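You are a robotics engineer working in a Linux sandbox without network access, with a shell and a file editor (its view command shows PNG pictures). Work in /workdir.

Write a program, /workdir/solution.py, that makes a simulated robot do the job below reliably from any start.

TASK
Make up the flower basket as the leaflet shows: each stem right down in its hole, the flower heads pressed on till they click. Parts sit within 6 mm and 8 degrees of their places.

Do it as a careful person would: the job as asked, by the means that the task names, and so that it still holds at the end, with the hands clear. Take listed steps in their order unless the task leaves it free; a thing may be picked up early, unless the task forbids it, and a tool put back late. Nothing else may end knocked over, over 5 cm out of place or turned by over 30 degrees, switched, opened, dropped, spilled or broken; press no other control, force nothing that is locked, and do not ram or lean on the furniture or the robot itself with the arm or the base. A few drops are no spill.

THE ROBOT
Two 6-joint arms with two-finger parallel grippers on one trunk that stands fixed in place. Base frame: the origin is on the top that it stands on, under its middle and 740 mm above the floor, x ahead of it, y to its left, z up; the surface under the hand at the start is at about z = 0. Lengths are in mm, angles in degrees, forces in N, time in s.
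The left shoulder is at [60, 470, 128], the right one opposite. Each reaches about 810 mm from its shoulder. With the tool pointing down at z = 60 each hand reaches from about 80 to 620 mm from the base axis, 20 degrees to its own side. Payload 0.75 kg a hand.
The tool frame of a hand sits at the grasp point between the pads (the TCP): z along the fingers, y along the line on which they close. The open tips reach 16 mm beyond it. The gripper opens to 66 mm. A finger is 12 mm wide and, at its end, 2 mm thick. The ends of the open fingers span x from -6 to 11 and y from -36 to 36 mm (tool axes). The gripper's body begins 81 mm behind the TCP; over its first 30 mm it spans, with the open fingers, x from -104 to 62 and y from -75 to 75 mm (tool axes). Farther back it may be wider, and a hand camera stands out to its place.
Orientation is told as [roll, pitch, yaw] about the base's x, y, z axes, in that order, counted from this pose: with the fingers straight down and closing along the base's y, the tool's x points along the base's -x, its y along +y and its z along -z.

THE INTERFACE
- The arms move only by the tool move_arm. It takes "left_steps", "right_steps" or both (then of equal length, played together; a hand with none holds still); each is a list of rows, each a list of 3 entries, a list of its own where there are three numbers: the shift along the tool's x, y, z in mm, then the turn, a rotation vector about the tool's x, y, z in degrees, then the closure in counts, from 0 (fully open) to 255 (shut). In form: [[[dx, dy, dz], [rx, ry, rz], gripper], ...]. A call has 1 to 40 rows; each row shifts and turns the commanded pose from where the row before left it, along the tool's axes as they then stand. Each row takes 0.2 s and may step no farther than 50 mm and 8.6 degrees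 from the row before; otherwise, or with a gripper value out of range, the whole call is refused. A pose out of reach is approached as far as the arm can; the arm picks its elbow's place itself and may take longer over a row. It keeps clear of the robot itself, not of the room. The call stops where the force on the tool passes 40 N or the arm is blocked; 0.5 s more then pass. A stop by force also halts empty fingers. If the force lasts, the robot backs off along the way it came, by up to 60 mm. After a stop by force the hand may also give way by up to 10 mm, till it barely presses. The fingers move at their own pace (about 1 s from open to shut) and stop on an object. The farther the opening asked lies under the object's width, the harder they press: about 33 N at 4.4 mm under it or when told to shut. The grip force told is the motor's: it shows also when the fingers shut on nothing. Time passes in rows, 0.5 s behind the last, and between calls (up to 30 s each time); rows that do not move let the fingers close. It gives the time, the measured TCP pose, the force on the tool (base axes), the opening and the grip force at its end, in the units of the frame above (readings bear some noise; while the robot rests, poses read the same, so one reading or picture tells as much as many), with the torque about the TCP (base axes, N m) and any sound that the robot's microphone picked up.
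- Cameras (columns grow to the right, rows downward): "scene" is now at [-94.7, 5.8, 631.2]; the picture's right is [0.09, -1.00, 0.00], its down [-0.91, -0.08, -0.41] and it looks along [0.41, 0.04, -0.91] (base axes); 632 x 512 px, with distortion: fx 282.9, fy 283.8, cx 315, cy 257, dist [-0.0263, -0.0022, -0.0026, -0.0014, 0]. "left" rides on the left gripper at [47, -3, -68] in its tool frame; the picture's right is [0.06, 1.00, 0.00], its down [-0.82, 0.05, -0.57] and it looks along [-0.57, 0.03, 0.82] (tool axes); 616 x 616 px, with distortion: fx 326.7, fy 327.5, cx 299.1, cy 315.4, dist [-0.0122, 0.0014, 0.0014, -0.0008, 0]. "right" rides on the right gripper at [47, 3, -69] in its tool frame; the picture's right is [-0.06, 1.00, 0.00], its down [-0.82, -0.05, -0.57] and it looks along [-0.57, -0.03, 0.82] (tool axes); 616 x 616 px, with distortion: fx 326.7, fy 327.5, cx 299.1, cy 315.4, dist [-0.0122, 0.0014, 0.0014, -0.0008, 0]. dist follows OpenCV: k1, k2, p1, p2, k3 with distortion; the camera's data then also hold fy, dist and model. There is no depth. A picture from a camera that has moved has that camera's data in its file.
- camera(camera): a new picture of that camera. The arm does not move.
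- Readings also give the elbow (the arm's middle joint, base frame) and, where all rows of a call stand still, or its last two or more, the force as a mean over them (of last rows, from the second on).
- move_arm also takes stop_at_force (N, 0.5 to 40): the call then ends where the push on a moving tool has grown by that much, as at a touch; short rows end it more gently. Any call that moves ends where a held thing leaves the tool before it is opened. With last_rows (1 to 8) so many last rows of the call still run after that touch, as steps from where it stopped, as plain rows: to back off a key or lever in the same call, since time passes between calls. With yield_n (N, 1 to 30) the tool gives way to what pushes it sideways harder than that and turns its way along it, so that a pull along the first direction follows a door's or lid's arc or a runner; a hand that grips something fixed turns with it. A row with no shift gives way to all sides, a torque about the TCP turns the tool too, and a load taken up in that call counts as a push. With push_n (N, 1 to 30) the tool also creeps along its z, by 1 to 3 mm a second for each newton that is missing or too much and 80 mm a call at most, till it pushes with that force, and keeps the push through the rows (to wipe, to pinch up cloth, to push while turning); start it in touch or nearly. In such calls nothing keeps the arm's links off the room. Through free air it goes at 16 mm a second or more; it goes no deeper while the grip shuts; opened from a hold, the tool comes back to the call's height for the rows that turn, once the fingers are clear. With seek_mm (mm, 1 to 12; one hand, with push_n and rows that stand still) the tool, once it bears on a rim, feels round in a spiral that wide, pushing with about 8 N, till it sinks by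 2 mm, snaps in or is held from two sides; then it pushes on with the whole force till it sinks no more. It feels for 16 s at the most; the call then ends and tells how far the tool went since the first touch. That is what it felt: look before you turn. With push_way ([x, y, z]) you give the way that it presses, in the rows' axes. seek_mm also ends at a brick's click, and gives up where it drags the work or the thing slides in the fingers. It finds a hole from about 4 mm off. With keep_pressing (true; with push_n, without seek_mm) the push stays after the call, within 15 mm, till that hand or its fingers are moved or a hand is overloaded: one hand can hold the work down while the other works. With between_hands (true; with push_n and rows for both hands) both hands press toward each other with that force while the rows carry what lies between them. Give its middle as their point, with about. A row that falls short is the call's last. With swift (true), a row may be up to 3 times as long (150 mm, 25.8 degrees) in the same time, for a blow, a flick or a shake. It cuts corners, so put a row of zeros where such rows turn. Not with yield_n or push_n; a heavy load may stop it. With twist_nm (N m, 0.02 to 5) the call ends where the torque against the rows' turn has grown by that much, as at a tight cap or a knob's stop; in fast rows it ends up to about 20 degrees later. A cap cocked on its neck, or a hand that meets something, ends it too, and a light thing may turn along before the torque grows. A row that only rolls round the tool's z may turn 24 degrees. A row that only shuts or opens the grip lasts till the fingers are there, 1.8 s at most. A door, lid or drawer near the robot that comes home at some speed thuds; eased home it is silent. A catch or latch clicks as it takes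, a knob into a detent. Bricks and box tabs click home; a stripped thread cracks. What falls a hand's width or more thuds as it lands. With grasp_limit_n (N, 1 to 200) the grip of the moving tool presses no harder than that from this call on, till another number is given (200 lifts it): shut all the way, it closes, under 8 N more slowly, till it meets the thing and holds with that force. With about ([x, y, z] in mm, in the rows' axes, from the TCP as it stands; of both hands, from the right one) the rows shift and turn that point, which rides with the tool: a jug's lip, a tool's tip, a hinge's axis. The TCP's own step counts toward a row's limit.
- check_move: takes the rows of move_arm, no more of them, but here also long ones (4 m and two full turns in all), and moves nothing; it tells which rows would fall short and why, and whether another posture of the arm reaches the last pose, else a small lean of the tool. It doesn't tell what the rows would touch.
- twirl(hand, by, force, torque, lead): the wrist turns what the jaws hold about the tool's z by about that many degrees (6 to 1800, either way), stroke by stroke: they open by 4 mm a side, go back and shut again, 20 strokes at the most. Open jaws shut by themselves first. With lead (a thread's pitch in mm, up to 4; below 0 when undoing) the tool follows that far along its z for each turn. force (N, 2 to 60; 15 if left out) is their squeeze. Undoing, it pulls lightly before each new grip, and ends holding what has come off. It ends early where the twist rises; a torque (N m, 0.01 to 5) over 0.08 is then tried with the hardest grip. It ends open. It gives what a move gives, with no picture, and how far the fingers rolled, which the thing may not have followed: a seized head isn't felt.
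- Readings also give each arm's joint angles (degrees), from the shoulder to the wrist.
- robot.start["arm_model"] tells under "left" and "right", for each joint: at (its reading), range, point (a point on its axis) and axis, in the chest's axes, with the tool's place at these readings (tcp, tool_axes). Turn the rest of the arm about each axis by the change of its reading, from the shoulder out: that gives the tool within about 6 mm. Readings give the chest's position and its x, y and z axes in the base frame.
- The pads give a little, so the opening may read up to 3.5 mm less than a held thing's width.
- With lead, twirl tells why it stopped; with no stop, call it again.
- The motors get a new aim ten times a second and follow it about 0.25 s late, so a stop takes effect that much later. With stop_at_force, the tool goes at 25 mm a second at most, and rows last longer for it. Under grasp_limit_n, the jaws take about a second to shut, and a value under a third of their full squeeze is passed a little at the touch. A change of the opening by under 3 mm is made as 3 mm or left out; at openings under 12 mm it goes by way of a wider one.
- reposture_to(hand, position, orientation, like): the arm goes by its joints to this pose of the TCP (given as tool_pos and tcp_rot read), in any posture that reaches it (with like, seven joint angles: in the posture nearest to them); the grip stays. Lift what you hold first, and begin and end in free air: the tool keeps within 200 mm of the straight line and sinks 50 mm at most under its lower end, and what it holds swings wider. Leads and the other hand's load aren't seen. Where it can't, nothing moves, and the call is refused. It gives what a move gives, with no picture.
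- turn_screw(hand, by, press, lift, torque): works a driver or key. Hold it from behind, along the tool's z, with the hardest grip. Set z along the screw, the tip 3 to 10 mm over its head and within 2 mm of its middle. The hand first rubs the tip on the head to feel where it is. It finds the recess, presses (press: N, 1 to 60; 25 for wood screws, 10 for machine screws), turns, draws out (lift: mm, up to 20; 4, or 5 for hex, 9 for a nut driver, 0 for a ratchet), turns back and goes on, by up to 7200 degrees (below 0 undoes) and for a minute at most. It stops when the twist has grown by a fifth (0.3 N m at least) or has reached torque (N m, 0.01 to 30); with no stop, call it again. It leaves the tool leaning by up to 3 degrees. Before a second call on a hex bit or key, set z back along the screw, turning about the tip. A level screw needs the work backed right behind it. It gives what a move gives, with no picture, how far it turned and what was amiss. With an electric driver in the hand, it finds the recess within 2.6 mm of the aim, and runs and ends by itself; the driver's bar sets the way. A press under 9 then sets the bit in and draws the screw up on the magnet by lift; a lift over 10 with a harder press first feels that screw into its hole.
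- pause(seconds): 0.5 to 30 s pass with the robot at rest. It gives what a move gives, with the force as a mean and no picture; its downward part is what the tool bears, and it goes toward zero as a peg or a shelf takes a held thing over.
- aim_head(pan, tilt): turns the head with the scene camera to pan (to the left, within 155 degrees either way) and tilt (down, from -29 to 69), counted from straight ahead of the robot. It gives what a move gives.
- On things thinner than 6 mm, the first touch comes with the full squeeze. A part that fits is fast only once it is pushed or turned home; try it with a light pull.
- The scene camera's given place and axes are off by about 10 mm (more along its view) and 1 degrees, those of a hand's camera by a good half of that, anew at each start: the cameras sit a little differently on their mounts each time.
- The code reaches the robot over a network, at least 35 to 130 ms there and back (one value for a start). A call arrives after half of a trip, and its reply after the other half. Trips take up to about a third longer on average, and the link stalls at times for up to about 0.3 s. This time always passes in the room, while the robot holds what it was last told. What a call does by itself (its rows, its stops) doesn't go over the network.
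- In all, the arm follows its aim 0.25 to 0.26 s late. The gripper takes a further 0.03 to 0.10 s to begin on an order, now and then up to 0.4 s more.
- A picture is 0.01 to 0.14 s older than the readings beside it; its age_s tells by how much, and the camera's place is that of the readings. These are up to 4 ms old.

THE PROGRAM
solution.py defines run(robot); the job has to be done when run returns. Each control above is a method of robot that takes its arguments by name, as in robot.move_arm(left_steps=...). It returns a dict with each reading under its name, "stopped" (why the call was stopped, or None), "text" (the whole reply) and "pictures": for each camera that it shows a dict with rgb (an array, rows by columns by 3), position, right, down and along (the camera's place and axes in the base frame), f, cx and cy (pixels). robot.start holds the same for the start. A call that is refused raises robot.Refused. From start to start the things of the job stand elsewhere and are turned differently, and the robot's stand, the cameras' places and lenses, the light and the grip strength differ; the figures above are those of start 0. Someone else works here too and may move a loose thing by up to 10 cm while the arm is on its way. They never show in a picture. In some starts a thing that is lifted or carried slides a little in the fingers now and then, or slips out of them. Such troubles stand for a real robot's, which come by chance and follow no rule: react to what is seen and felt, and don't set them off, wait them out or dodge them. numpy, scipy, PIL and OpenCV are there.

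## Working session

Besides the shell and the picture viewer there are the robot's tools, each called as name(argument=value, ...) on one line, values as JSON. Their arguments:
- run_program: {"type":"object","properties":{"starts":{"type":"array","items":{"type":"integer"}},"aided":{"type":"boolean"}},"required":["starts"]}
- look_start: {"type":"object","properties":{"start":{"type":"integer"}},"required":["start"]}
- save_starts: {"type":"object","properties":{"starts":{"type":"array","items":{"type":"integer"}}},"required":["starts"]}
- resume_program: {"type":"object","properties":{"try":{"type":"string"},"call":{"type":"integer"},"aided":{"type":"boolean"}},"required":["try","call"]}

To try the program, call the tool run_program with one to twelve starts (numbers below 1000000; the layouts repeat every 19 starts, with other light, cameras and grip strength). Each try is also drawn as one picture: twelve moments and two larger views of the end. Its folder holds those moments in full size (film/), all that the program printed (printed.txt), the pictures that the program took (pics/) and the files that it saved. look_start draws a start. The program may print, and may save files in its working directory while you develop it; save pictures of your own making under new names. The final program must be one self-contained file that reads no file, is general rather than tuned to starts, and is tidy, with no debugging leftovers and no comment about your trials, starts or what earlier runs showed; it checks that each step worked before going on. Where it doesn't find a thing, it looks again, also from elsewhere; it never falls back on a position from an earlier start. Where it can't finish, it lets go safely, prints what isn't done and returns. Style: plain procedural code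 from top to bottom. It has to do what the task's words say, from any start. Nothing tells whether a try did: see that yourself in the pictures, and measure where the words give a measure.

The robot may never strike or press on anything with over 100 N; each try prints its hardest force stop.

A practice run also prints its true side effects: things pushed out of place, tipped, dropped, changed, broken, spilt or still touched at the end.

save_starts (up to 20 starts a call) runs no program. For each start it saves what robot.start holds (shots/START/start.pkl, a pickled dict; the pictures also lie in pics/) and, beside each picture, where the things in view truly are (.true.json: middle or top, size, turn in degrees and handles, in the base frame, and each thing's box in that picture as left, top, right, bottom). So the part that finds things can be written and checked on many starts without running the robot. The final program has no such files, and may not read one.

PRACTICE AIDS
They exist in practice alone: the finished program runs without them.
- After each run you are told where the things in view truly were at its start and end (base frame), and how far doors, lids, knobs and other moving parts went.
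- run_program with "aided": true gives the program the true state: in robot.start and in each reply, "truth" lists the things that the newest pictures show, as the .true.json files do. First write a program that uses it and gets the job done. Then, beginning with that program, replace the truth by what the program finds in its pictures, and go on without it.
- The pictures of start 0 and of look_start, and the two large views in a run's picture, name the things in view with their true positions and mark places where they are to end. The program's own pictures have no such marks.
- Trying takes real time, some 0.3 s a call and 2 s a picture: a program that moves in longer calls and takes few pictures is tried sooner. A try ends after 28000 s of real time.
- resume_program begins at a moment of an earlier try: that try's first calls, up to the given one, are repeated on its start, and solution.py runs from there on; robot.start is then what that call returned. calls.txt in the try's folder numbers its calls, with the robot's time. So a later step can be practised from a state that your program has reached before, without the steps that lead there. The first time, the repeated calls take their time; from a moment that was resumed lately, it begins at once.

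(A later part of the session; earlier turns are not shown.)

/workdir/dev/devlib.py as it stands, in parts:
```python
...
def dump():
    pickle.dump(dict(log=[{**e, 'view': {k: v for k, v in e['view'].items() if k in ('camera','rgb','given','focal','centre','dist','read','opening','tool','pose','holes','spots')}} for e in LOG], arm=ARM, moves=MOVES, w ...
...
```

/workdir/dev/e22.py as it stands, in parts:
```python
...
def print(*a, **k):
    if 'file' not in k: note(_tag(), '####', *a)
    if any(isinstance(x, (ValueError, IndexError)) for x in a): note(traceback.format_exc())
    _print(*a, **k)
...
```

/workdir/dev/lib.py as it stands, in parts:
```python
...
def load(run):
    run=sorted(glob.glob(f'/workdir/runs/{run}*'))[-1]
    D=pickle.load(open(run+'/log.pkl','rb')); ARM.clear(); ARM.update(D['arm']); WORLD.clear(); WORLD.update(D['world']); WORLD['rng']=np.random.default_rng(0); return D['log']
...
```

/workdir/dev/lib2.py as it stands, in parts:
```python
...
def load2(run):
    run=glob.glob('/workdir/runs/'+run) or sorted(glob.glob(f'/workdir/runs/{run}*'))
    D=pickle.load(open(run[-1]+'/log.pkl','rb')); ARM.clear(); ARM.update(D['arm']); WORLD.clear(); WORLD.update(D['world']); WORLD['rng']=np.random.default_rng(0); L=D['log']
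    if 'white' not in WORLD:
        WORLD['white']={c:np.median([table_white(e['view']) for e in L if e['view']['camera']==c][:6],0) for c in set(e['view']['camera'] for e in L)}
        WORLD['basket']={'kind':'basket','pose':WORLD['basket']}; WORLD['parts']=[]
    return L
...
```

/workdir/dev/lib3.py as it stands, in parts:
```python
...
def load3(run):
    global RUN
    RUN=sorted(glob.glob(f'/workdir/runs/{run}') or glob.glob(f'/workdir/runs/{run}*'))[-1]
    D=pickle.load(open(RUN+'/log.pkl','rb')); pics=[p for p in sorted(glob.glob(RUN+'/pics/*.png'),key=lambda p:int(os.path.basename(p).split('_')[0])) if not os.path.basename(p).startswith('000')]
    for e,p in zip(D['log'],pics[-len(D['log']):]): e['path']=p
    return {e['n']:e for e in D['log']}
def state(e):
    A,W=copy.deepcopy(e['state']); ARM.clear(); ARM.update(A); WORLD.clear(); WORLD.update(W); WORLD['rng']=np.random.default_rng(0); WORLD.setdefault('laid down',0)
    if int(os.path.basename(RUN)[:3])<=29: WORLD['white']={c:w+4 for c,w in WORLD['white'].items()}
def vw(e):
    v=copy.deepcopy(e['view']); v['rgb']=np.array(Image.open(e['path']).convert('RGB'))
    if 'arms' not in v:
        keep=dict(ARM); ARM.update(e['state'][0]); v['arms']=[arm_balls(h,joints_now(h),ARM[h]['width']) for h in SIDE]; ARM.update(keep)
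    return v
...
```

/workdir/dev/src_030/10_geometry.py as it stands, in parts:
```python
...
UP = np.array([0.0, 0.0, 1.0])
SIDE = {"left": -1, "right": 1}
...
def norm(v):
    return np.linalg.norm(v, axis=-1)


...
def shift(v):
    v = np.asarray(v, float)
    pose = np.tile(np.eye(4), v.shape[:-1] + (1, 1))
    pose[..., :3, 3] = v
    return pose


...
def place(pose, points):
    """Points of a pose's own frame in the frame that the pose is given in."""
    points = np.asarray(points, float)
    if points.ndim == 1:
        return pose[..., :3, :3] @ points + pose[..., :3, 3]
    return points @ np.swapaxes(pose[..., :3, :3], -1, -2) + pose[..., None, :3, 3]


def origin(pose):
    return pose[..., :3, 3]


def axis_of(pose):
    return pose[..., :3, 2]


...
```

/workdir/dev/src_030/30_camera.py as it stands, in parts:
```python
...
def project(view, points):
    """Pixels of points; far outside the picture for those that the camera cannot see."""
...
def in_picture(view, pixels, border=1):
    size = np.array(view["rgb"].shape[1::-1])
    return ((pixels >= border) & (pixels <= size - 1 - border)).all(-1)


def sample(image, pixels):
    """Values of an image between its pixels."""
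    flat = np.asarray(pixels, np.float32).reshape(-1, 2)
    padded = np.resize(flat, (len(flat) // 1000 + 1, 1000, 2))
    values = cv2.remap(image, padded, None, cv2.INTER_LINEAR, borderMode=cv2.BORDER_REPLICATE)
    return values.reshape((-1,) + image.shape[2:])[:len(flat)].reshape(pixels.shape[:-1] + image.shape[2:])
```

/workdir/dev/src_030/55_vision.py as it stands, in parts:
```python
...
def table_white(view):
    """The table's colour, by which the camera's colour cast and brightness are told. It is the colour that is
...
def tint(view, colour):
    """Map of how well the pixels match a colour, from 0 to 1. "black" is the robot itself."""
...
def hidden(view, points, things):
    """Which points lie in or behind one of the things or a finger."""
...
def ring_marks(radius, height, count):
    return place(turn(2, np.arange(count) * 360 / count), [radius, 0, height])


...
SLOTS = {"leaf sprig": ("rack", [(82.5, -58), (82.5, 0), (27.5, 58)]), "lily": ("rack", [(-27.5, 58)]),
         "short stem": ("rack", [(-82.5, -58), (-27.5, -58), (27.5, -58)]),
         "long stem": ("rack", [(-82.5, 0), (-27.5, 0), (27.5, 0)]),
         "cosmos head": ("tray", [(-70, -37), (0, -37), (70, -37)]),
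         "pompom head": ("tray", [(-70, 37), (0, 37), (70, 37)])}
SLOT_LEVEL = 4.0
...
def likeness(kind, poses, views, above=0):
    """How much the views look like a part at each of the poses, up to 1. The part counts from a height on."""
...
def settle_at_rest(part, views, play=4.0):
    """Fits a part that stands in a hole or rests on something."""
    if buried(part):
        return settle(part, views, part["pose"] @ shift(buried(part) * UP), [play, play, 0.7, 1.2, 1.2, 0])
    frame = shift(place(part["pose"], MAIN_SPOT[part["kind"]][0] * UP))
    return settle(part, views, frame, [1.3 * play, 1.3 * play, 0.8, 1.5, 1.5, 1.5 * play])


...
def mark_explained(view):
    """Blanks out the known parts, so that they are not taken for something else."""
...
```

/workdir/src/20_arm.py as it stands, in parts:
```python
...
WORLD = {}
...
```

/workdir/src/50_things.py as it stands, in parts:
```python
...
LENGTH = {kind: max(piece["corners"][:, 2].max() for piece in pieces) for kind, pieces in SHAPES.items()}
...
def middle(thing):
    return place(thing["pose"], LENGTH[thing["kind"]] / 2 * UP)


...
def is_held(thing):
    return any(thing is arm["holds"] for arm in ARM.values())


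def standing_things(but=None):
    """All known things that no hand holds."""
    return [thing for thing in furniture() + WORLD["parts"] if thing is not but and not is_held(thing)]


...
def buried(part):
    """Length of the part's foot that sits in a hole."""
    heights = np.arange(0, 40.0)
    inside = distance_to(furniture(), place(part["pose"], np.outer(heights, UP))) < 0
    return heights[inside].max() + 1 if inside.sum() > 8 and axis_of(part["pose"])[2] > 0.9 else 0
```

View /workdir/dev/a.png

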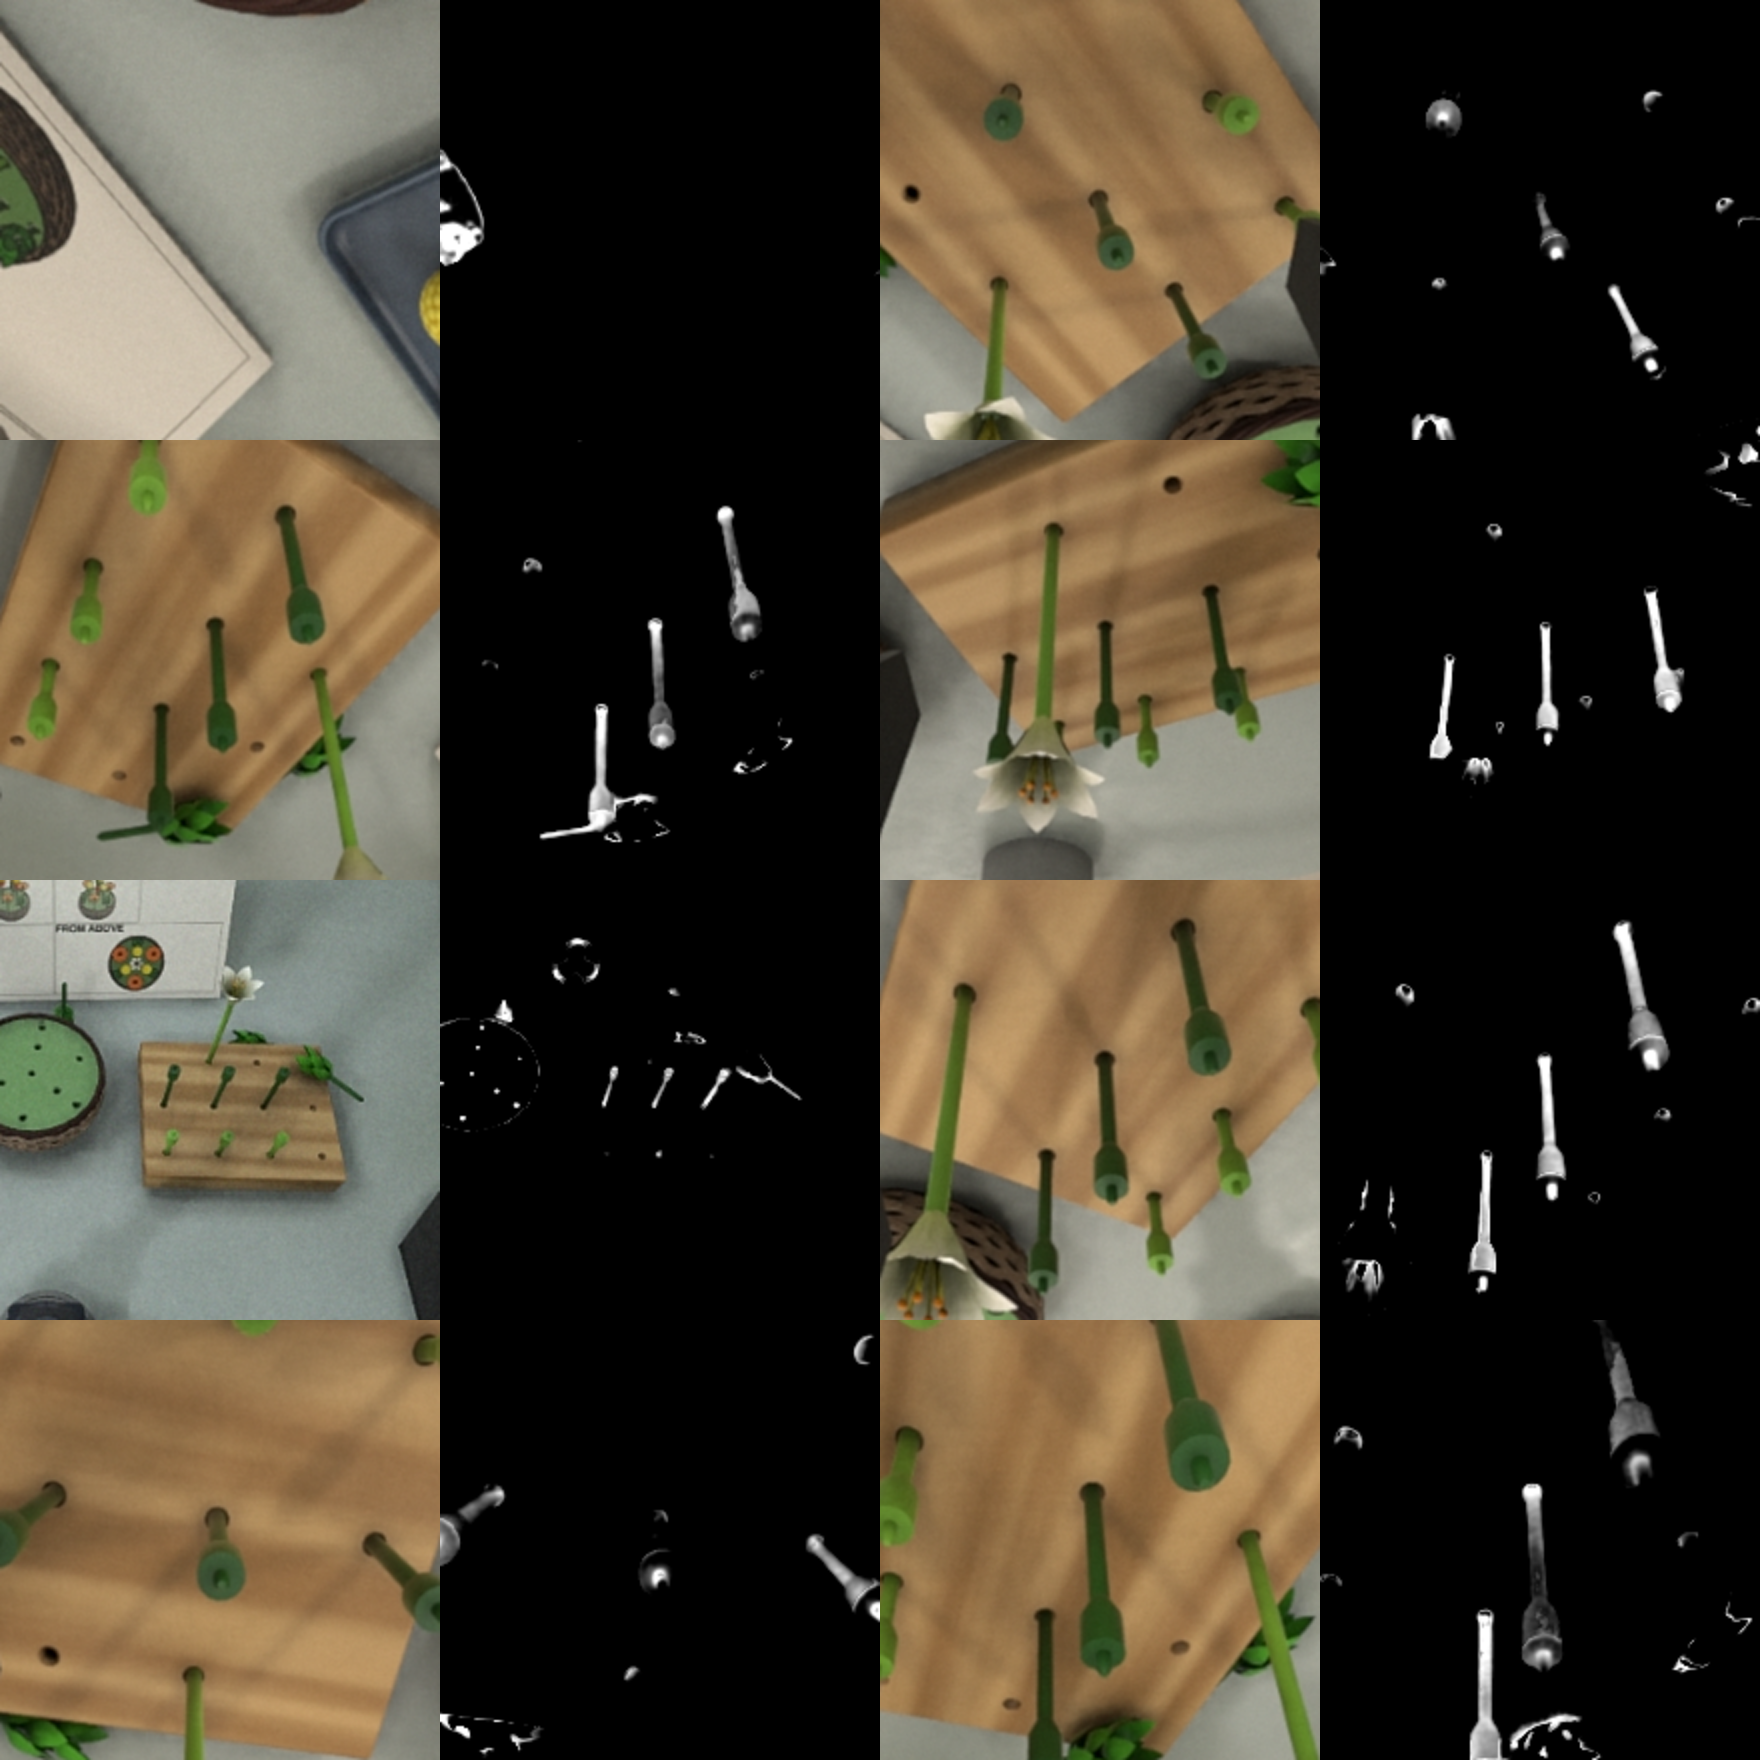

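```bash
cd /workdir && cat > dev/t1.py <<'EOF'
exec(open('/workdir/dev/lib3.py').read())
L=load3('039_start2013')
for n in [43,45,47,71,73,75,77,79,81]:
    e=L[n]; state(e); v=vw(e); tint(v,'pine')
    pose=shift([252,-184.5,4.])
    part={'kind':'long stem','pose':pose}
    P=place(pose,np.outer([45,60,75,90,98,102],UP))
    px=project(v,P)
    print(n,'green',sample(v['maps']['balanced'],px)[:,1].round(2),'hue',(sample(v['maps']['hue'].real.astype(np.float32),px)+1j*sample(v['maps']['hue'].imag.astype(np.float32),px)).round(2))
    # table brightness in this view
    try: print('   white here',table_white(v).round(0))
    except Exception as ex: print(ex)
print(WORLD['white'])
EOF
python dev/t1.py; ls runs/039_start2013/pics | head -5
```

```text
43 green [0.53 0.5  0.49 0.62 0.45 0.56] hue [-0.15+0.44j -0.11+0.55j  0.  +0.59j  0.28+0.32j  0.36+0.55j  0.34+0.46j]
   white here [151. 152. 139.]
45 green [0.44 0.48 0.51 0.53 0.57 0.5 ] hue [0.16+0.83j 0.28+0.88j 0.34+0.87j 0.48+0.89j 0.5 +0.63j 0.62+0.81j]
   white here [139. 141. 127.]
47 green [0.49 0.52 0.57 0.42 0.65 0.72] hue [-0.09+0.52j -0.04+0.55j  0.  +0.57j  0.31+0.84j  0.25+0.38j  0.21+0.28j]
   white here [135. 136. 123.]
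71 green [0.55 0.55 0.54 0.45 0.72 0.67] hue [-0.08+0.52j -0.05+0.54j -0.01+0.56j  0.29+0.78j  0.23+0.28j  0.29+0.37j]
   white here [163. 164. 151.]
73 green [0.59 0.68 0.72 0.56 0.53 0.68] hue [-0.05+0.5j  -0.05+0.47j  0.27+0.36j  0.39+0.52j  0.53+0.79j  0.4 +0.51j]
   white here [143. 145. 131.]
75 green [0.48 0.52 0.54 0.57 0.64 0.52] hue [0.15+0.79j 0.3 +0.87j 0.44+0.89j 0.48+0.88j 0.49+0.61j 0.64+0.84j]
   white here [148. 150. 135.]
77 green [0.46 0.51 0.52 0.53 0.6  0.49] hue [0.16+0.82j 0.33+0.88j 0.41+0.9j  0.49+0.91j 0.49+0.61j 0.61+0.81j]
   white here [144. 145. 132.]
79 green [0.37 0.36 0.42 0.61 0.31 0.4 ] hue [-0.02+0.74j  0.1 +0.8j   0.02+0.63j  0.33+0.39j  0.58+0.9j   0.46+0.71j]
   white here [136. 136. 124.]
81 green [0.51 0.51 0.55 0.45 0.68 0.72] hue [-0.09+0.54j -0.  +0.55j -0.  +0.57j  0.32+0.74j  0.25+0.34j  0.21+0.28j]
   white here [162. 163. 150.]
{'scene': array([132.45, 144.15, 138.37], dtype=float32), 'right': array([128.48, 130.14, 117.79], dtype=float32), 'left': array([160.06, 160.92, 148.36], dtype=float32)}
000_left.json
000_left.png
000_right.json
000_right.png
000_scene.json
```

```bash
cd /workdir && ls runs/*/log.pkl | sed 's#runs/##; s#/log.pkl##' | tr '\n' ' ' | fold -w 200; echo; nproc; cat dev/lib2.py | head -40; cat dev/e17.py | head -80
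```

```text
004_start10 005_start2 007_start13 007_start15 007_start2 007_start3 007_start6 007_start9 008_start8 009_start8 010_start8 011_start8 012_start8 013_start8 014_start21 015_start21 016_start21 017_sta
rt27 018_start0 018_start1 018_start10 018_start11 018_start3 018_start4 018_start5 018_start6 018_start7 018_start9 019_start14 019_start15 019_start16 019_start17 019_start18 020_start3 020_start8 0
21_start8 022_start8 023_start0 023_start17 023_start3 024_start0 024_start1 024_start13 024_start14 024_start15 024_start16 024_start18 024_start4 024_start5 024_start6 024_start7 024_start9 026_star
t20 026_start22 026_start23 026_start25 026_start29 026_start30 026_start31 026_start33 026_start36 026_start37 026_start40 026_start46 027_start38 027_start39 027_start41 027_start43 027_start45 027_
start47 027_start48 027_start49 027_start50 027_start51 027_start53 027_start54 028_start41 028_start43 028_start45 028_start47 028_start57 028_start58 028_start59 028_start61 028_start63 028_start66 
028_start71 028_start75 029_start100 029_start106 029_start107 029_start77 029_start80 029_start82 029_start84 029_start86 029_start90 029_start93 029_start94 029_start97 037_start2000 037_start2011 0
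39_start2012 039_start2013 039_start2014 039_start2015 039_start2016 039_start2017 039_start2018 039_start2019 039_start2020 039_start2028 039_start2030 039_start2031 
2
exec(open('/workdir/dev/lib.py').read())
RUNS=[r.split('/')[-1] for r in sorted(glob.glob('/workdir/runs/01[89]*')) if 'start18' not in r]
def load2(run):
    run=glob.glob('/workdir/runs/'+run) or sorted(glob.glob(f'/workdir/runs/{run}*'))
    D=pickle.load(open(run[-1]+'/log.pkl','rb')); ARM.clear(); ARM.update(D['arm']); WORLD.clear(); WORLD.update(D['world']); WORLD['rng']=np.random.default_rng(0); L=D['log']
    if 'white' not in WORLD:
        WORLD['white']={c:np.median([table_white(e['view']) for e in L if e['view']['camera']==c][:6],0) for c in set(e['view']['camera'] for e in L)}
        WORLD['basket']={'kind':'basket','pose':WORLD['basket']}; WORLD['parts']=[]
    return L
def draw(view,things,zoom=1,crop=None,size=None,edges=True):
    im=cv2.resize(view['rgb'],None,fx=zoom,fy=zoom,interpolation=cv2.INTER_CUBIC)
    P=lambda p:tuple(((np.asarray(p)+.5)*zoom-.5).round().astype(int).tolist())
    for t in things:
        if t['kind']=='leaflet':
            for p in project(view,place(t['pose'],MARKS['leaflet'][1])): cv2.circle(im,P(p),1,(255,0,255),-1)
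            cv2.polylines(im,[np.array([P(p) for p in project(view,place(t['pose']@LEAFLET_FACE,np.array([[0,-213,0],[0,213,0],[0,213,302],[0,-213,302.]])))])],True,(255,0,255)); continue
        for colour,pts,n in outline(view,t,standing_things(t)):
            s=project(view,pts); o,w=find_edges(view,colour,s,n,3)
            for p,ww in zip(s,w): cv2.circle(im,P(p),2,(255,0,255) if ww>0 else (0,255,255) if ww!=ww else (255,0,0),-1)
    if crop is not None:
        c=P(project(view,crop[0])); h=int(crop[1]*zoom*view['focal'][0]/norm(crop[0]-origin(view['pose'])))
        im=cv2.getRectSubPix(im,(2*h,2*h),c)
    if size: im=cv2.resize(im,(size,size*im.shape[0]//im.shape[1]),interpolation=cv2.INTER_AREA)
    return im
def true_parts(L):
    out=[]
    for e in L:
        for t in e.get('truth',[]):
            if t['name'] in SHAPES and all(norm(np.array(t['centre'])-o['centre'])>8 for o in out): out.append(t)
    return out


import traceback, copy
def _state():
    return copy.deepcopy((ARM, {k: v for k, v in WORLD.items() if k not in ('rng', 'scene')}))
_R = []; CAP = 1500
def _tag(): return f'[{_R[0].n} t{_R[0].t:.0f}]'
class Spy2:
    def __init__(s, robot): s.r = robot; s.start = robot.start; s.Refused = robot.Refused; s.n = 0; s.last = None; s.t = 0; s.truth = []
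    def __getattr__(s, name):
        f = getattr(s.r, name)
        def call(**kw):
            if s.t > CAP: raise SystemError('dev time cap')
            r = f(**kw); s.n += 1; s.last = r; s.t = r.get('time_s', s.t)
            if name == 'camera': s.truth = r.get('truth', [])
            elif 'aim' in ARM.get('right', {}): MOVES.append(dict(n=s.n, name=name, kw=kw, r={k: v for k, v in r.items() if k not in ('text', 'truth', 'pictures')}, aim={h: ARM[h]['aim'].copy() for h in ARM}, cmd={h: ARM[h]['command'].copy() for h in ARM}, by=[f.name for f in traceback.extract_stack()[-8:-1]]))
            for l in r['text'].split('\n'):
                if 'leant' in l or 'heard' in l or l.startswith('stopped'): note('!!', s.n, l[:200])
            return r
        return call
_look = look
def look(robot, camera):
    v = _look(robot, camera)
    LOG.append(dict(n=robot.n, view={k: copy.deepcopy(x) for k, x in v.items() if k != 'rgb'}, state=_state(), truth=robot.truth, stack=[f.name for f in traceback.extract_stack()[-9:-1]]))
    return v
def _true(part):
    c = [t for t in _R[0].truth if t['name'] == part['kind']]
    if not c: return ''
    t = min(c, key=lambda t: norm(np.array(t['centre']) - middle(part))); return f"true-est {np.array(t['centre'])-middle(part)} tilt {t['tilt']} z {t['foot_top_z']}"
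def _d(part): return f"{part['kind']} {middle(part)} tilt {angle_between(axis_of(part['pose']), UP):.1f}"
def _wrap(name, after=None, before=None):
    f = globals()[name]
    def g(*a, **k):
        t = time.process_time()
        if before: note(_tag(), '>', name, before(*a, **k))
        r = f(*a, **k)
        if after:
            s = after(r, *a, **k)
            if s is not None: note(_tag(), name, s, f'cpu {time.process_time()-t:.1f}' if time.process_time() - t > 1.5 else '')
        return r
    globals()[name] = g
_wrap('prepare', lambda r, robot: '; '.join(_d(p) for p in WORLD['parts'] if not buried(p) and 'head' not in p['kind']) + f" n={len(WORLD['parts'])} walls {WORLD['walls']} basket {basket_values(WORLD['basket']['pose'])}")
_wrap('choose_grip', lambda g, kind: f"== {_d(g['part'])} hold {[g['hold'][0]] + [float(x) for x in g['hold'][1:]]} worth {g['worth']:.1f} open {g['opening']} lean {angle_between(axis_of(g['part']['pose'] @ g['tool']), -UP):.0f}")
_wrap('settle', lambda r, part, views, *a: f"{r:.2f} {_d(part)} {_true(part)}" if 'survey' not in [f.name for f in traceback.extract_stack()] else None)
_wrap('pick_up', lambda r, robot, g: f"width {ARM[g['hand']]['width']}")
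_wrap('hover', lambda w, robot, h: w and f"hole {w['hole']} worth {w['worth']:.1f} q {w['down']}")
_wrap('measure', lambda v, robot, h, way, *a: f"foot in seat {origin(inverse(seat_of(ARM[h]['holds']['kind'], way['hole'])) @ ARM[h]['holds']['pose'])} tilt {angle_between(axis_of(ARM[h]['holds']['pose']), UP):.1f} in hand {origin(ARM[h]['in hand'])} basket {origin(WORLD['basket']['pose'])} width {ARM[h]['width']}")
_wrap('come_to', lambda r, robot, h, p, t, *a: f"miss {t - place(tool_now(h), p)}" if a[0] < 1.2 else None)
_wrap('lower', lambda r, robot, h, hole, height: f"to {height}: {origin(inverse(seat_of(ARM[h]['holds']['kind'], hole)) @ tool_now(h) @ ARM[h]['in hand'])} F {ARM[h]['force']}")
_wrap('relax', lambda r, robot, h, load=0: f"load {load} snaps {WORLD['snaps']}")
_wrap('search', lambda p, kind, views: p and f"{_d(p)} worth {p['worth']:.2f} {_true(p)}")
for _n in ('take_stock', 'lay_down', 'press_home', 'check_basket'): _wrap(_n, None, lambda *a: '')
_wrap('survey', None, lambda robot, k: k)
_wrap('seek', None, lambda robot, k, *a, **kw: k)
_print = print
def print(*a, **k):
    if 'file' not in k: note(_tag(), '####', *a)
    if any(isinstance(x, (ValueError, IndexError)) for x in a): note(traceback.format_exc())
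    _print(*a, **k)
_run = run
def run(robot):
    robot = Spy2(robot); _R.append(robot); t0 = time.process_time(); w0 = time.time()
    try: _run(robot)
    except Exception: print(traceback.format_exc()[-300:])
    finally:
        pickle.dump(dict(log=LOG, moves=MOVES, end=_state()), open('log.pkl', 'wb'))
        print(f"set {len(set_parts())} snaps {WORLD['snaps']} cpu {time.process_time()-t0:.0f} wall {time.time()-w0:.0f}")
```

```bash
cd /workdir && cat src/30_camera.py; sed -n 60,90p src/80_job.py
```

```text
# ---------------------------------------------------------------- cameras

def given_camera(picture):
    pose = shift(picture["position"])
    axes = np.array([picture["right"], picture["down"], picture["along"]]).T
    pose[:3, :3] = Rotation.from_matrix(axes).as_matrix()
    return pose


def camera_mount(hand):
    """True pose of a hand's camera in the tool frame."""
    calibration, mount = ARM[hand]["calibration"], ARM[hand]["mount"]
    return shift(origin(mount)) @ twist(calibration[6:12]) @ shift(-origin(mount)) @ mount


def locate_view(view):
    """Works out where the camera truly was."""
    hand = view["camera"]
    if hand == "scene":
        view["pose"] = view["given"] @ WORLD.get("head_error", np.eye(4))
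    else:
        view["tool"] = tool_at(hand, view["read"] + joint_error(hand, view["read"]))
        view["pose"] = view["tool"] @ camera_mount(hand)
    return view


def make_view(camera, picture):
    view = {"camera": camera, "rgb": np.asarray(picture["rgb"], np.uint8), "given": given_camera(picture),
            "focal": np.array([picture["f"], picture.get("fy", picture["f"])]),
            "centre": np.array([picture["cx"], picture["cy"]]),
            "dist": np.array(picture.get("dist", np.zeros(5)), float)}
    if camera != "scene":
        arm = ARM[camera]
        view["read"] = arm["read"] + joint_step(camera, arm["read"], view["given"] @ inverse(arm["mount"]))
    return locate_view(view)


def look(robot, camera):
    reply = robot.camera(camera=camera)
    listen(reply)
    view = make_view(camera, reply["pictures"][camera])
    view["arms"] = [arm_balls(hand, joints_now(hand), ARM[hand]["width"]) for hand in SIDE]
    return view


def project(view, points):
    """Pixels of points; far outside the picture for those that the camera cannot see."""
    local = (np.asarray(points, float) - origin(view["pose"])) @ view["pose"][:3, :3]
    depth = np.maximum(local[..., 2], 1e-3)
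    x, y = np.clip(local[..., 0] / depth, -2, 2), np.clip(local[..., 1] / depth, -2, 2)
    k1, k2, p1, p2, k3 = view["dist"]
    r2 = x * x + y * y
    gain = 1 + np.minimum(r2, 3) * (k1 + np.minimum(r2, 3) * (k2 + np.minimum(r2, 3) * k3))
    bent = np.stack([x * gain + 2 * p1 * x * y + p2 * (r2 + 2 * x * x),
                     y * gain + 2 * p2 * x * y + p1 * (r2 + 2 * y * y)], -1)
    return np.where(local[..., 2:] > 5, bent * view["focal"] + view["centre"], -999)


def camera_rays(view, pixels):
    """Rays through pixels, in the camera's own frame, at unit depth."""
    matrix = np.array([[view["focal"][0], 0, view["centre"][0]], [0, view["focal"][1], view["centre"][1]], [0, 0, 1]])
    pixels = np.asarray(pixels, float).reshape(-1, 1, 2)
    if not len(pixels):
        return np.zeros((0, 3))
    flat = cv2.undistortPoints(pixels, matrix, view["dist"]).reshape(-1, 2)
    return np.c_[flat, np.ones(len(flat))]


def at_height(view, pixels, height):
    """Points at a height that the pixels show; NaN for rays that do not go down to it."""
    rays, eye = camera_rays(view, pixels) @ view["pose"][:3, :3].T, origin(view["pose"])
    with np.errstate(divide="ignore"):
        lengths = (height - eye[2]) / rays[:, 2]
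    return eye + rays * np.where((lengths > 0) & (lengths < 3000), lengths, np.nan)[:, None]


def in_picture(view, pixels, border=1):
    size = np.array(view["rgb"].shape[1::-1])
    return ((pixels >= border) & (pixels <= size - 1 - border)).all(-1)


def sample(image, pixels):
    """Values of an image between its pixels."""
    flat = np.asarray(pixels, np.float32).reshape(-1, 2)
    padded = np.resize(flat, (len(flat) // 1000 + 1, 1000, 2))
    values = cv2.remap(image, padded, None, cv2.INTER_LINEAR, borderMode=cv2.BORDER_REPLICATE)
    return values.reshape((-1,) + image.shape[2:])[:len(flat)].reshape(pixels.shape[:-1] + image.shape[2:])
    if part["kind"] in STEM_OF:
        set_opening(robot, hand, 0, GENTLE_SQUEEZE)
    if not grip["narrowest"] < set_opening(robot, hand, 0) < grip["width"] + 4:
        set_opening(robot, hand, grip["opening"])
        withdraw(robot, hand)
        forget(part)
        raise Trouble("the " + part["kind"] + " was not gripped as planned")
    centred = along(place(seen, grip["height"] * UP) * [1, 0, 1], axis_of(seen) * [1, 0, 1])
    arm.update({"holds": part, "grip": grip, "in hand": centred @ shift(-grip["height"] * UP), "tries": 0})
    withdraw(robot, hand)
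    if arm["width"] < EMPTY_GRIP:
        raise Trouble("the " + part["kind"] + " slipped out of the fingers")


def relax(robot, hand, load=0.0):
    """Takes the strain off an arm, leaving it where it is."""
    joints = joints_now(hand)
    ARM[hand]["aim"], ARM[hand]["play"] = joints, np.zeros(6)
    follow(robot, hand, [joints] * 3, forces=np.outer([2 / 3, 1 / 3, 0], -load * UP))


def press(robot, hand, most, is_home):
    """Presses straight down on what the hand touches, ever harder, till it is home or the force is reached."""
    joints, load = joints_now(hand), 0.0
    ARM[hand]["aim"] = joints
    while load < most and not is_home() and ARM[hand]["force"][2] < 30:
        if follow(robot, hand, [joints] * 3, forces=np.outer(load + np.array([1, 2, 3]), -UP)):
            return
        load += 3
    relax(robot, hand, load)
```

```bash
cd /workdir && cat > dev/t2.py <<'EOF'
exec(open('/workdir/dev/lib3.py').read())
import sys
runs=[r.split('/')[-2] for r in sorted(glob.glob('/workdir/runs/02[6-9]*/log.pkl')+glob.glob('/workdir/runs/03*/log.pkl'))]
out=[]
for run in runs[int(sys.argv[1])::2]:
    try:
        L=load3(run)
    except Exception as ex:
        print(run,ex); continue
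    start={c:np.array(Image.open(f'{RUN}/pics/000_{c}.png').convert('RGB')) for c in ('left','right')}
    cal={c:[] for c in SIDE}; foam={c:[] for c in SIDE}; pine={c:[] for c in SIDE}; lime={c:[] for c in SIDE}; white=None; allw={c:[] for c in SIDE}
    done=0
    for n,e in L.items():
        c=e['view']['camera']
        if c=='scene': continue
        if 'calibration_series' in e['stack']:
            state(e); v=vw(e); white=WORLD['white']
            try: cal[c].append(table_white(v))
            except Exception: pass
            px=project(v,place(WORLD['basket']['pose'],ring_marks(45,58,16))); foam[c].append(np.median(sample(v['rgb'].astype(np.float32),px)+4,0))
        elif 'measure' in e['stack'] or 'pick_up' in e['stack'] or 'seek' in e['stack']:
            done+=1
            if done%3 or done>120: continue
            state(e); v=vw(e); im=cv2.GaussianBlur(v['rgb'].astype(np.float32),(0,0),0.7)+4
            for p in WORLD['parts']:
                if p['kind'] in('long stem','short stem') and not is_held(p) and buried(p):
                    top=LENGTH[p['kind']]
                    P=place(p['pose'],np.outer([top-18,top-12,top-8],UP)); px=project(v,P)
                    if in_picture(v,px,10).all() and norm(P[0]-origin(v['pose']))<300 and not hidden(v,P,standing_things(p)).any():
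                        (pine if p['kind']=='long stem' else lime)[c].append(sample(im,px))
    if white is None: continue
    out.append(dict(run=run,white=white,cal=cal,foam=foam,pine=pine,lime=lime))
pickle.dump(out,open(f'/workdir/dev/col{sys.argv[1]}.pkl','wb'))
EOF
(python dev/t2.py 0 & python dev/t2.py 1; wait) 2>&1 | tail; cat > dev/t3.py <<'EOF'
import pickle,numpy as np
np.set_printoptions(precision=2,suppress=True,linewidth=200)
D=sorted(pickle.load(open('/workdir/dev/col0.pkl','rb'))+pickle.load(open('/workdir/dev/col1.pkl','rb')),key=lambda d:d['run'])
R=[]
for d in D:
    for c in('left','right'):
        if len(d['pine'][c])<4 or not d['cal'][c]: continue
        w=d['white'][c]; cw=np.median(d['cal'][c],0); f=np.median(d['foam'][c],0); p=np.concatenate(d['pine'][c]); pm=np.median(p,0)
        h=lambda x:np.log(x[1]/x[[0,2]])
        R.append([w[1],cw[1],f[1],pm[1]/w[1],pm[1]/cw[1],pm[1]/f[1],f[1]/w[1],f[1]/cw[1],*h(pm/w),*h(pm/cw),*h(pm/f),*h(f/w),*h(f/cw)])
        if '039' in d['run']: print(d['run'],c,np.array(R[-1]))
R=np.array(R)
print(len(R)); 
for q in (0,5,25,50,75,95,100): print(q,np.percentile(R,q,0))
print('cv',R.std(0)/abs(R.mean(0)))
print('sd',R.std(0))
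EOF
python dev/t3.py
```

```text
039_start2012 left [177.75 155.42 148.96   0.3    0.34   0.36   0.84   0.96   0.48   0.69   0.48   0.68   0.27   0.32   0.21   0.36   0.21   0.36]
039_start2012 right [159.5  177.25 170.82   0.36   0.33   0.34   1.07   0.96   0.4    0.69   0.4    0.7    0.19   0.34   0.21   0.35   0.21   0.36]
039_start2013 left [160.92 141.63 139.92   0.35   0.4    0.41   0.87   0.99   0.42   0.6    0.43   0.6    0.21   0.23   0.22   0.38   0.22   0.37]
039_start2013 right [130.14 155.93 151.01   0.47   0.39   0.41   1.16   0.97   0.39   0.63   0.41   0.64   0.19   0.29   0.2    0.34   0.21   0.36]
039_start2014 left [166.89 158.84 152.37   0.41   0.43   0.45   0.91   0.96   0.29   0.71   0.28   0.7    0.07   0.35   0.22   0.37   0.21   0.36]
039_start2014 right [169.45 185.02 177.34   0.34   0.31   0.32   1.05   0.96   0.28   0.59   0.28   0.6    0.08   0.25   0.2    0.34   0.2    0.35]
039_start2015 left [180.72 163.8  149.36   0.33   0.36   0.4    0.83   0.91   0.53   0.72   0.52   0.71   0.31   0.34   0.23   0.38   0.22   0.37]
039_start2015 right [156.23 165.61 159.08   0.34   0.32   0.34   1.02   0.96   0.31   0.59   0.31   0.59   0.1    0.24   0.21   0.35   0.21   0.36]
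039_start2016 left [163.89 151.22 154.45   0.35   0.38   0.37   0.94   1.02   0.27   0.63   0.27   0.63   0.07   0.27   0.21   0.36   0.2    0.36]
039_start2016 right [158.22 163.32 155.87   0.34   0.33   0.35   0.99   0.95   0.42   0.73   0.43   0.73   0.22   0.38   0.21   0.35   0.22   0.36]
039_start2017 left [137.4  146.78 151.14   0.49   0.46   0.44   1.1    1.03   0.52   0.65   0.51   0.64   0.32   0.29   0.21   0.36   0.2    0.35]
039_start2017 right [139.39 146.04 142.2    0.33   0.31   0.32   1.02   0.97   0.41   0.7    0.42   0.72   0.2    0.34   0.21   0.35   0.22   0.37]
039_start2018 left [126.42 127.68 127.92   0.42   0.42   0.42   1.01   1.     0.52   0.71   0.51   0.7    0.3    0.36   0.22   0.36   0.21   0.34]
039_start2018 right [142.21 138.22 129.2    0.35   0.36   0.39   0.91   0.93   0.31   0.51   0.32   0.53   0.1    0.16   0.21   0.35   0.22   0.37]
039_start2019 left [145.35 140.05 141.49   0.39   0.4    0.4    0.97   1.01   0.54   0.78   0.53   0.77   0.32   0.41   0.22   0.36   0.22   0.35]
039_start2019 right [142.87 148.73 147.26   0.34   0.33   0.33   1.03   0.99   0.32   0.63   0.32   0.63   0.1    0.27   0.22   0.36   0.22   0.36]
039_start2020 left [150.41 167.1  164.58   0.47   0.42   0.43   1.09   0.98   0.29   0.84   0.3    0.84   0.09   0.48   0.2    0.37   0.2    0.36]
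039_start2020 right [155.17 164.41 159.98   0.35   0.33   0.34   1.03   0.97   0.46   0.75   0.47   0.77   0.27   0.41   0.19   0.35   0.19   0.36]
039_start2028 left [145.74 137.44 138.52   0.37   0.39   0.39   0.95   1.01   0.6    0.85   0.6    0.83   0.37   0.47   0.23   0.38   0.23   0.36]
039_start2028 right [138.72 144.97 139.81   0.35   0.34   0.35   1.01   0.96   0.18   0.41   0.19   0.44  -0.03   0.07   0.21   0.35   0.22   0.37]
039_start2030 left [158.14 137.67 134.26   0.35   0.4    0.41   0.85   0.98   0.53   0.79   0.52   0.77   0.3    0.4    0.23   0.39   0.22   0.37]
039_start2030 right [164.12 158.98 153.91   0.3    0.31   0.32   0.94   0.97   0.34   0.55   0.34   0.55   0.12   0.18   0.22   0.37   0.22   0.37]
039_start2031 left [157.19 130.04 127.92   0.28   0.34   0.34   0.81   0.98   0.43   0.71   0.43   0.71   0.22   0.34   0.21   0.37   0.21   0.37]
039_start2031 right [121.93 147.94 143.94   0.4    0.33   0.34   1.18   0.97   0.48   0.72   0.49   0.75   0.27   0.37   0.21   0.35   0.22   0.38]
115
0 [104.   118.34 123.74   0.26   0.27   0.28   0.81   0.84   0.07   0.24   0.07   0.21  -0.15  -0.15   0.11   0.24   0.12   0.26]
5 [110.7  129.35 128.45   0.3    0.3    0.31   0.86   0.92   0.27   0.44   0.27   0.45   0.06   0.08   0.19   0.34   0.19   0.35]
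25 [134.5  142.33 138.99   0.34   0.33   0.34   0.94   0.95   0.37   0.59   0.37   0.6    0.16   0.24   0.21   0.35   0.21   0.36]
50 [150.   154.65 149.57   0.36   0.36   0.37   1.02   0.97   0.42   0.66   0.43   0.67   0.22   0.31   0.21   0.36   0.21   0.36]
75 [160.96 163.69 157.31   0.41   0.39   0.39   1.08   1.     0.5    0.72   0.49   0.72   0.28   0.37   0.22   0.37   0.22   0.37]
95 [174.3  178.68 172.9    0.49   0.43   0.43   1.24   1.03   0.58   0.79   0.58   0.79   0.37   0.42   0.23   0.4    0.23   0.38]
100 [192.   191.49 184.52   0.62   0.49   0.5    1.44   1.09   0.68   0.87   0.67   0.84   0.47   0.48   0.24   0.44   0.23   0.38]
cv [0.13 0.1  0.09 0.16 0.12 0.11 0.12 0.04 0.25 0.18 0.24 0.18 0.48 0.4  0.07 0.07 0.07 0.04]
sd [19.2  14.83 13.14  0.06  0.04  0.04  0.12  0.04  0.11  0.12  0.1   0.12  0.1   0.12  0.02  0.02  0.01  0.02]
```

```bash
cd /workdir && cat > dev/t4.py <<'EOF'
exec(open('/workdir/dev/lib3.py').read())
import sys
D={d['run']:d for d in pickle.load(open('/workdir/dev/col0.pkl','rb'))+pickle.load(open('/workdir/dev/col1.pkl','rb'))}
runs=sorted(r for r in D if r[:3] in('028','029','039'))
out=[]
for run in runs[int(sys.argv[1])::2]:
    L=load3(run); d=D[run]
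    ns=[n for n,e in L.items() if 'survey' in e['stack'] and 'prepare' in e['stack']]
    if not ns or not d['cal']['left']: continue
    after=[n for n in L if n>ns[-1]]
    if not after: continue
    final=L[next((n for n in after if 'prepare' not in L[n]['stack']),after[0])]
    ns=ns[-5:]
    for mode in('old','new'):
        state(final); parts=WORLD['parts']; 
        if mode=='new':
            for c in SIDE: WORLD['white'][c]=np.median(d['cal'][c],0)
        for holder,nn in(('tray',ns[:2]),('rack',ns[2:])):
            views=[vw(L[n]) for n in nn]
            for v in views: v.pop('maps',None); v.pop('explained',None)
            WORLD['parts']=[]
            for kind,(where,slots) in SLOTS.items():
                for x,y in slots*(where==holder):
                    pose=WORLD[where]['pose']@shift([x,y,SLOT_LEVEL]); part={'kind':kind,'pose':pose}
                    there=any(p['kind']==kind and norm(middle(p)-middle(part))<12 and axis_of(p['pose'])[2]>.9 for p in parts) or (kind=='long stem' and '2013' in run)
                    seen=[v for v in views if in_picture(v,project(v,origin(pose)),15)]
                    if len(seen)<2: out.append((run,mode,kind,there,np.nan,np.nan)); continue
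                    for v in seen: mark_explained(v)
                    a=settle_at_rest(part,seen,3); l=likeness(kind,part['pose'][None],seen,buried(part))[0]
                    out.append((run,mode,kind,there,a,l))
                    if there: WORLD['parts'].append(part)
pickle.dump(out,open(f'/workdir/dev/slot{sys.argv[1]}.pkl','wb'))
EOF
time (python dev/t4.py 0 & python dev/t4.py 1; wait) 2>&1 | tail; cat > dev/t5.py <<'EOF'
import pickle,numpy as np
np.set_printoptions(precision=2,suppress=True,linewidth=200)
D=pickle.load(open('/workdir/dev/slot0.pkl','rb'))+pickle.load(open('/workdir/dev/slot1.pkl','rb'))
for kind in dict.fromkeys(d[2] for d in D):
    for mode in('old','new'):
        t=np.sort([d[4]+d[5] for d in D if d[1]==mode and d[2]==kind and d[3]]); f=np.sort([d[4]+d[5] for d in D if d[1]==mode and d[2]==kind and not d[3]])
        print(kind,mode,len(t),'nan',np.isnan(t).sum(),'true low',t[:5],'median %.2f'%np.nanmedian(t),len(f),'empty high',f[~np.isnan(f)][-5:])
EOF
python dev/t5.py
```

```text
cosmos head old 105 nan 0 true low [1.43 1.46 1.47 1.47 1.5 ] median 1.72 0 empty high []
cosmos head new 105 nan 0 true low [1.42 1.45 1.46 1.48 1.48] median 1.71 0 empty high []
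pompom head old 105 nan 0 true low [1.35 1.37 1.51 1.61 1.65] median 1.85 0 empty high []
pompom head new 105 nan 0 true low [1.33 1.38 1.52 1.62 1.68] median 1.86 0 empty high []
leaf sprig old 48 nan 0 true low [-0.22  1.19  1.25  1.34  1.37] median 1.59 57 empty high [0.38 0.52 0.56 0.64 0.68]
leaf sprig new 48 nan 0 true low [-0.22  1.19  1.27  1.38  1.42] median 1.60 57 empty high [0.39 0.55 0.56 0.63 0.68]
lily old 23 nan 0 true low [1.45 1.47 1.47 1.48 1.49] median 1.54 12 empty high [-0.13 -0.12 -0.1  -0.09  0.38]
lily new 23 nan 0 true low [1.5  1.5  1.51 1.52 1.52] median 1.57 12 empty high [-0.11 -0.11 -0.1  -0.09  0.4 ]
short stem old 105 nan 0 true low [-0.17 -0.14 -0.13  1.2   1.25] median 1.79 0 empty high []
short stem new 105 nan 0 true low [-0.17 -0.14 -0.13  1.23  1.25] median 1.80 0 empty high []
long stem old 105 nan 0 true low [-0.18 -0.18 -0.1   0.9   0.99] median 1.40 0 empty high []
long stem new 105 nan 0 true low [-0.18 -0.18 -0.1   1.19  1.22] median 1.52 0 empty high []
real	0m40.994s
user	1m18.683s
sys	0m0.638s
```

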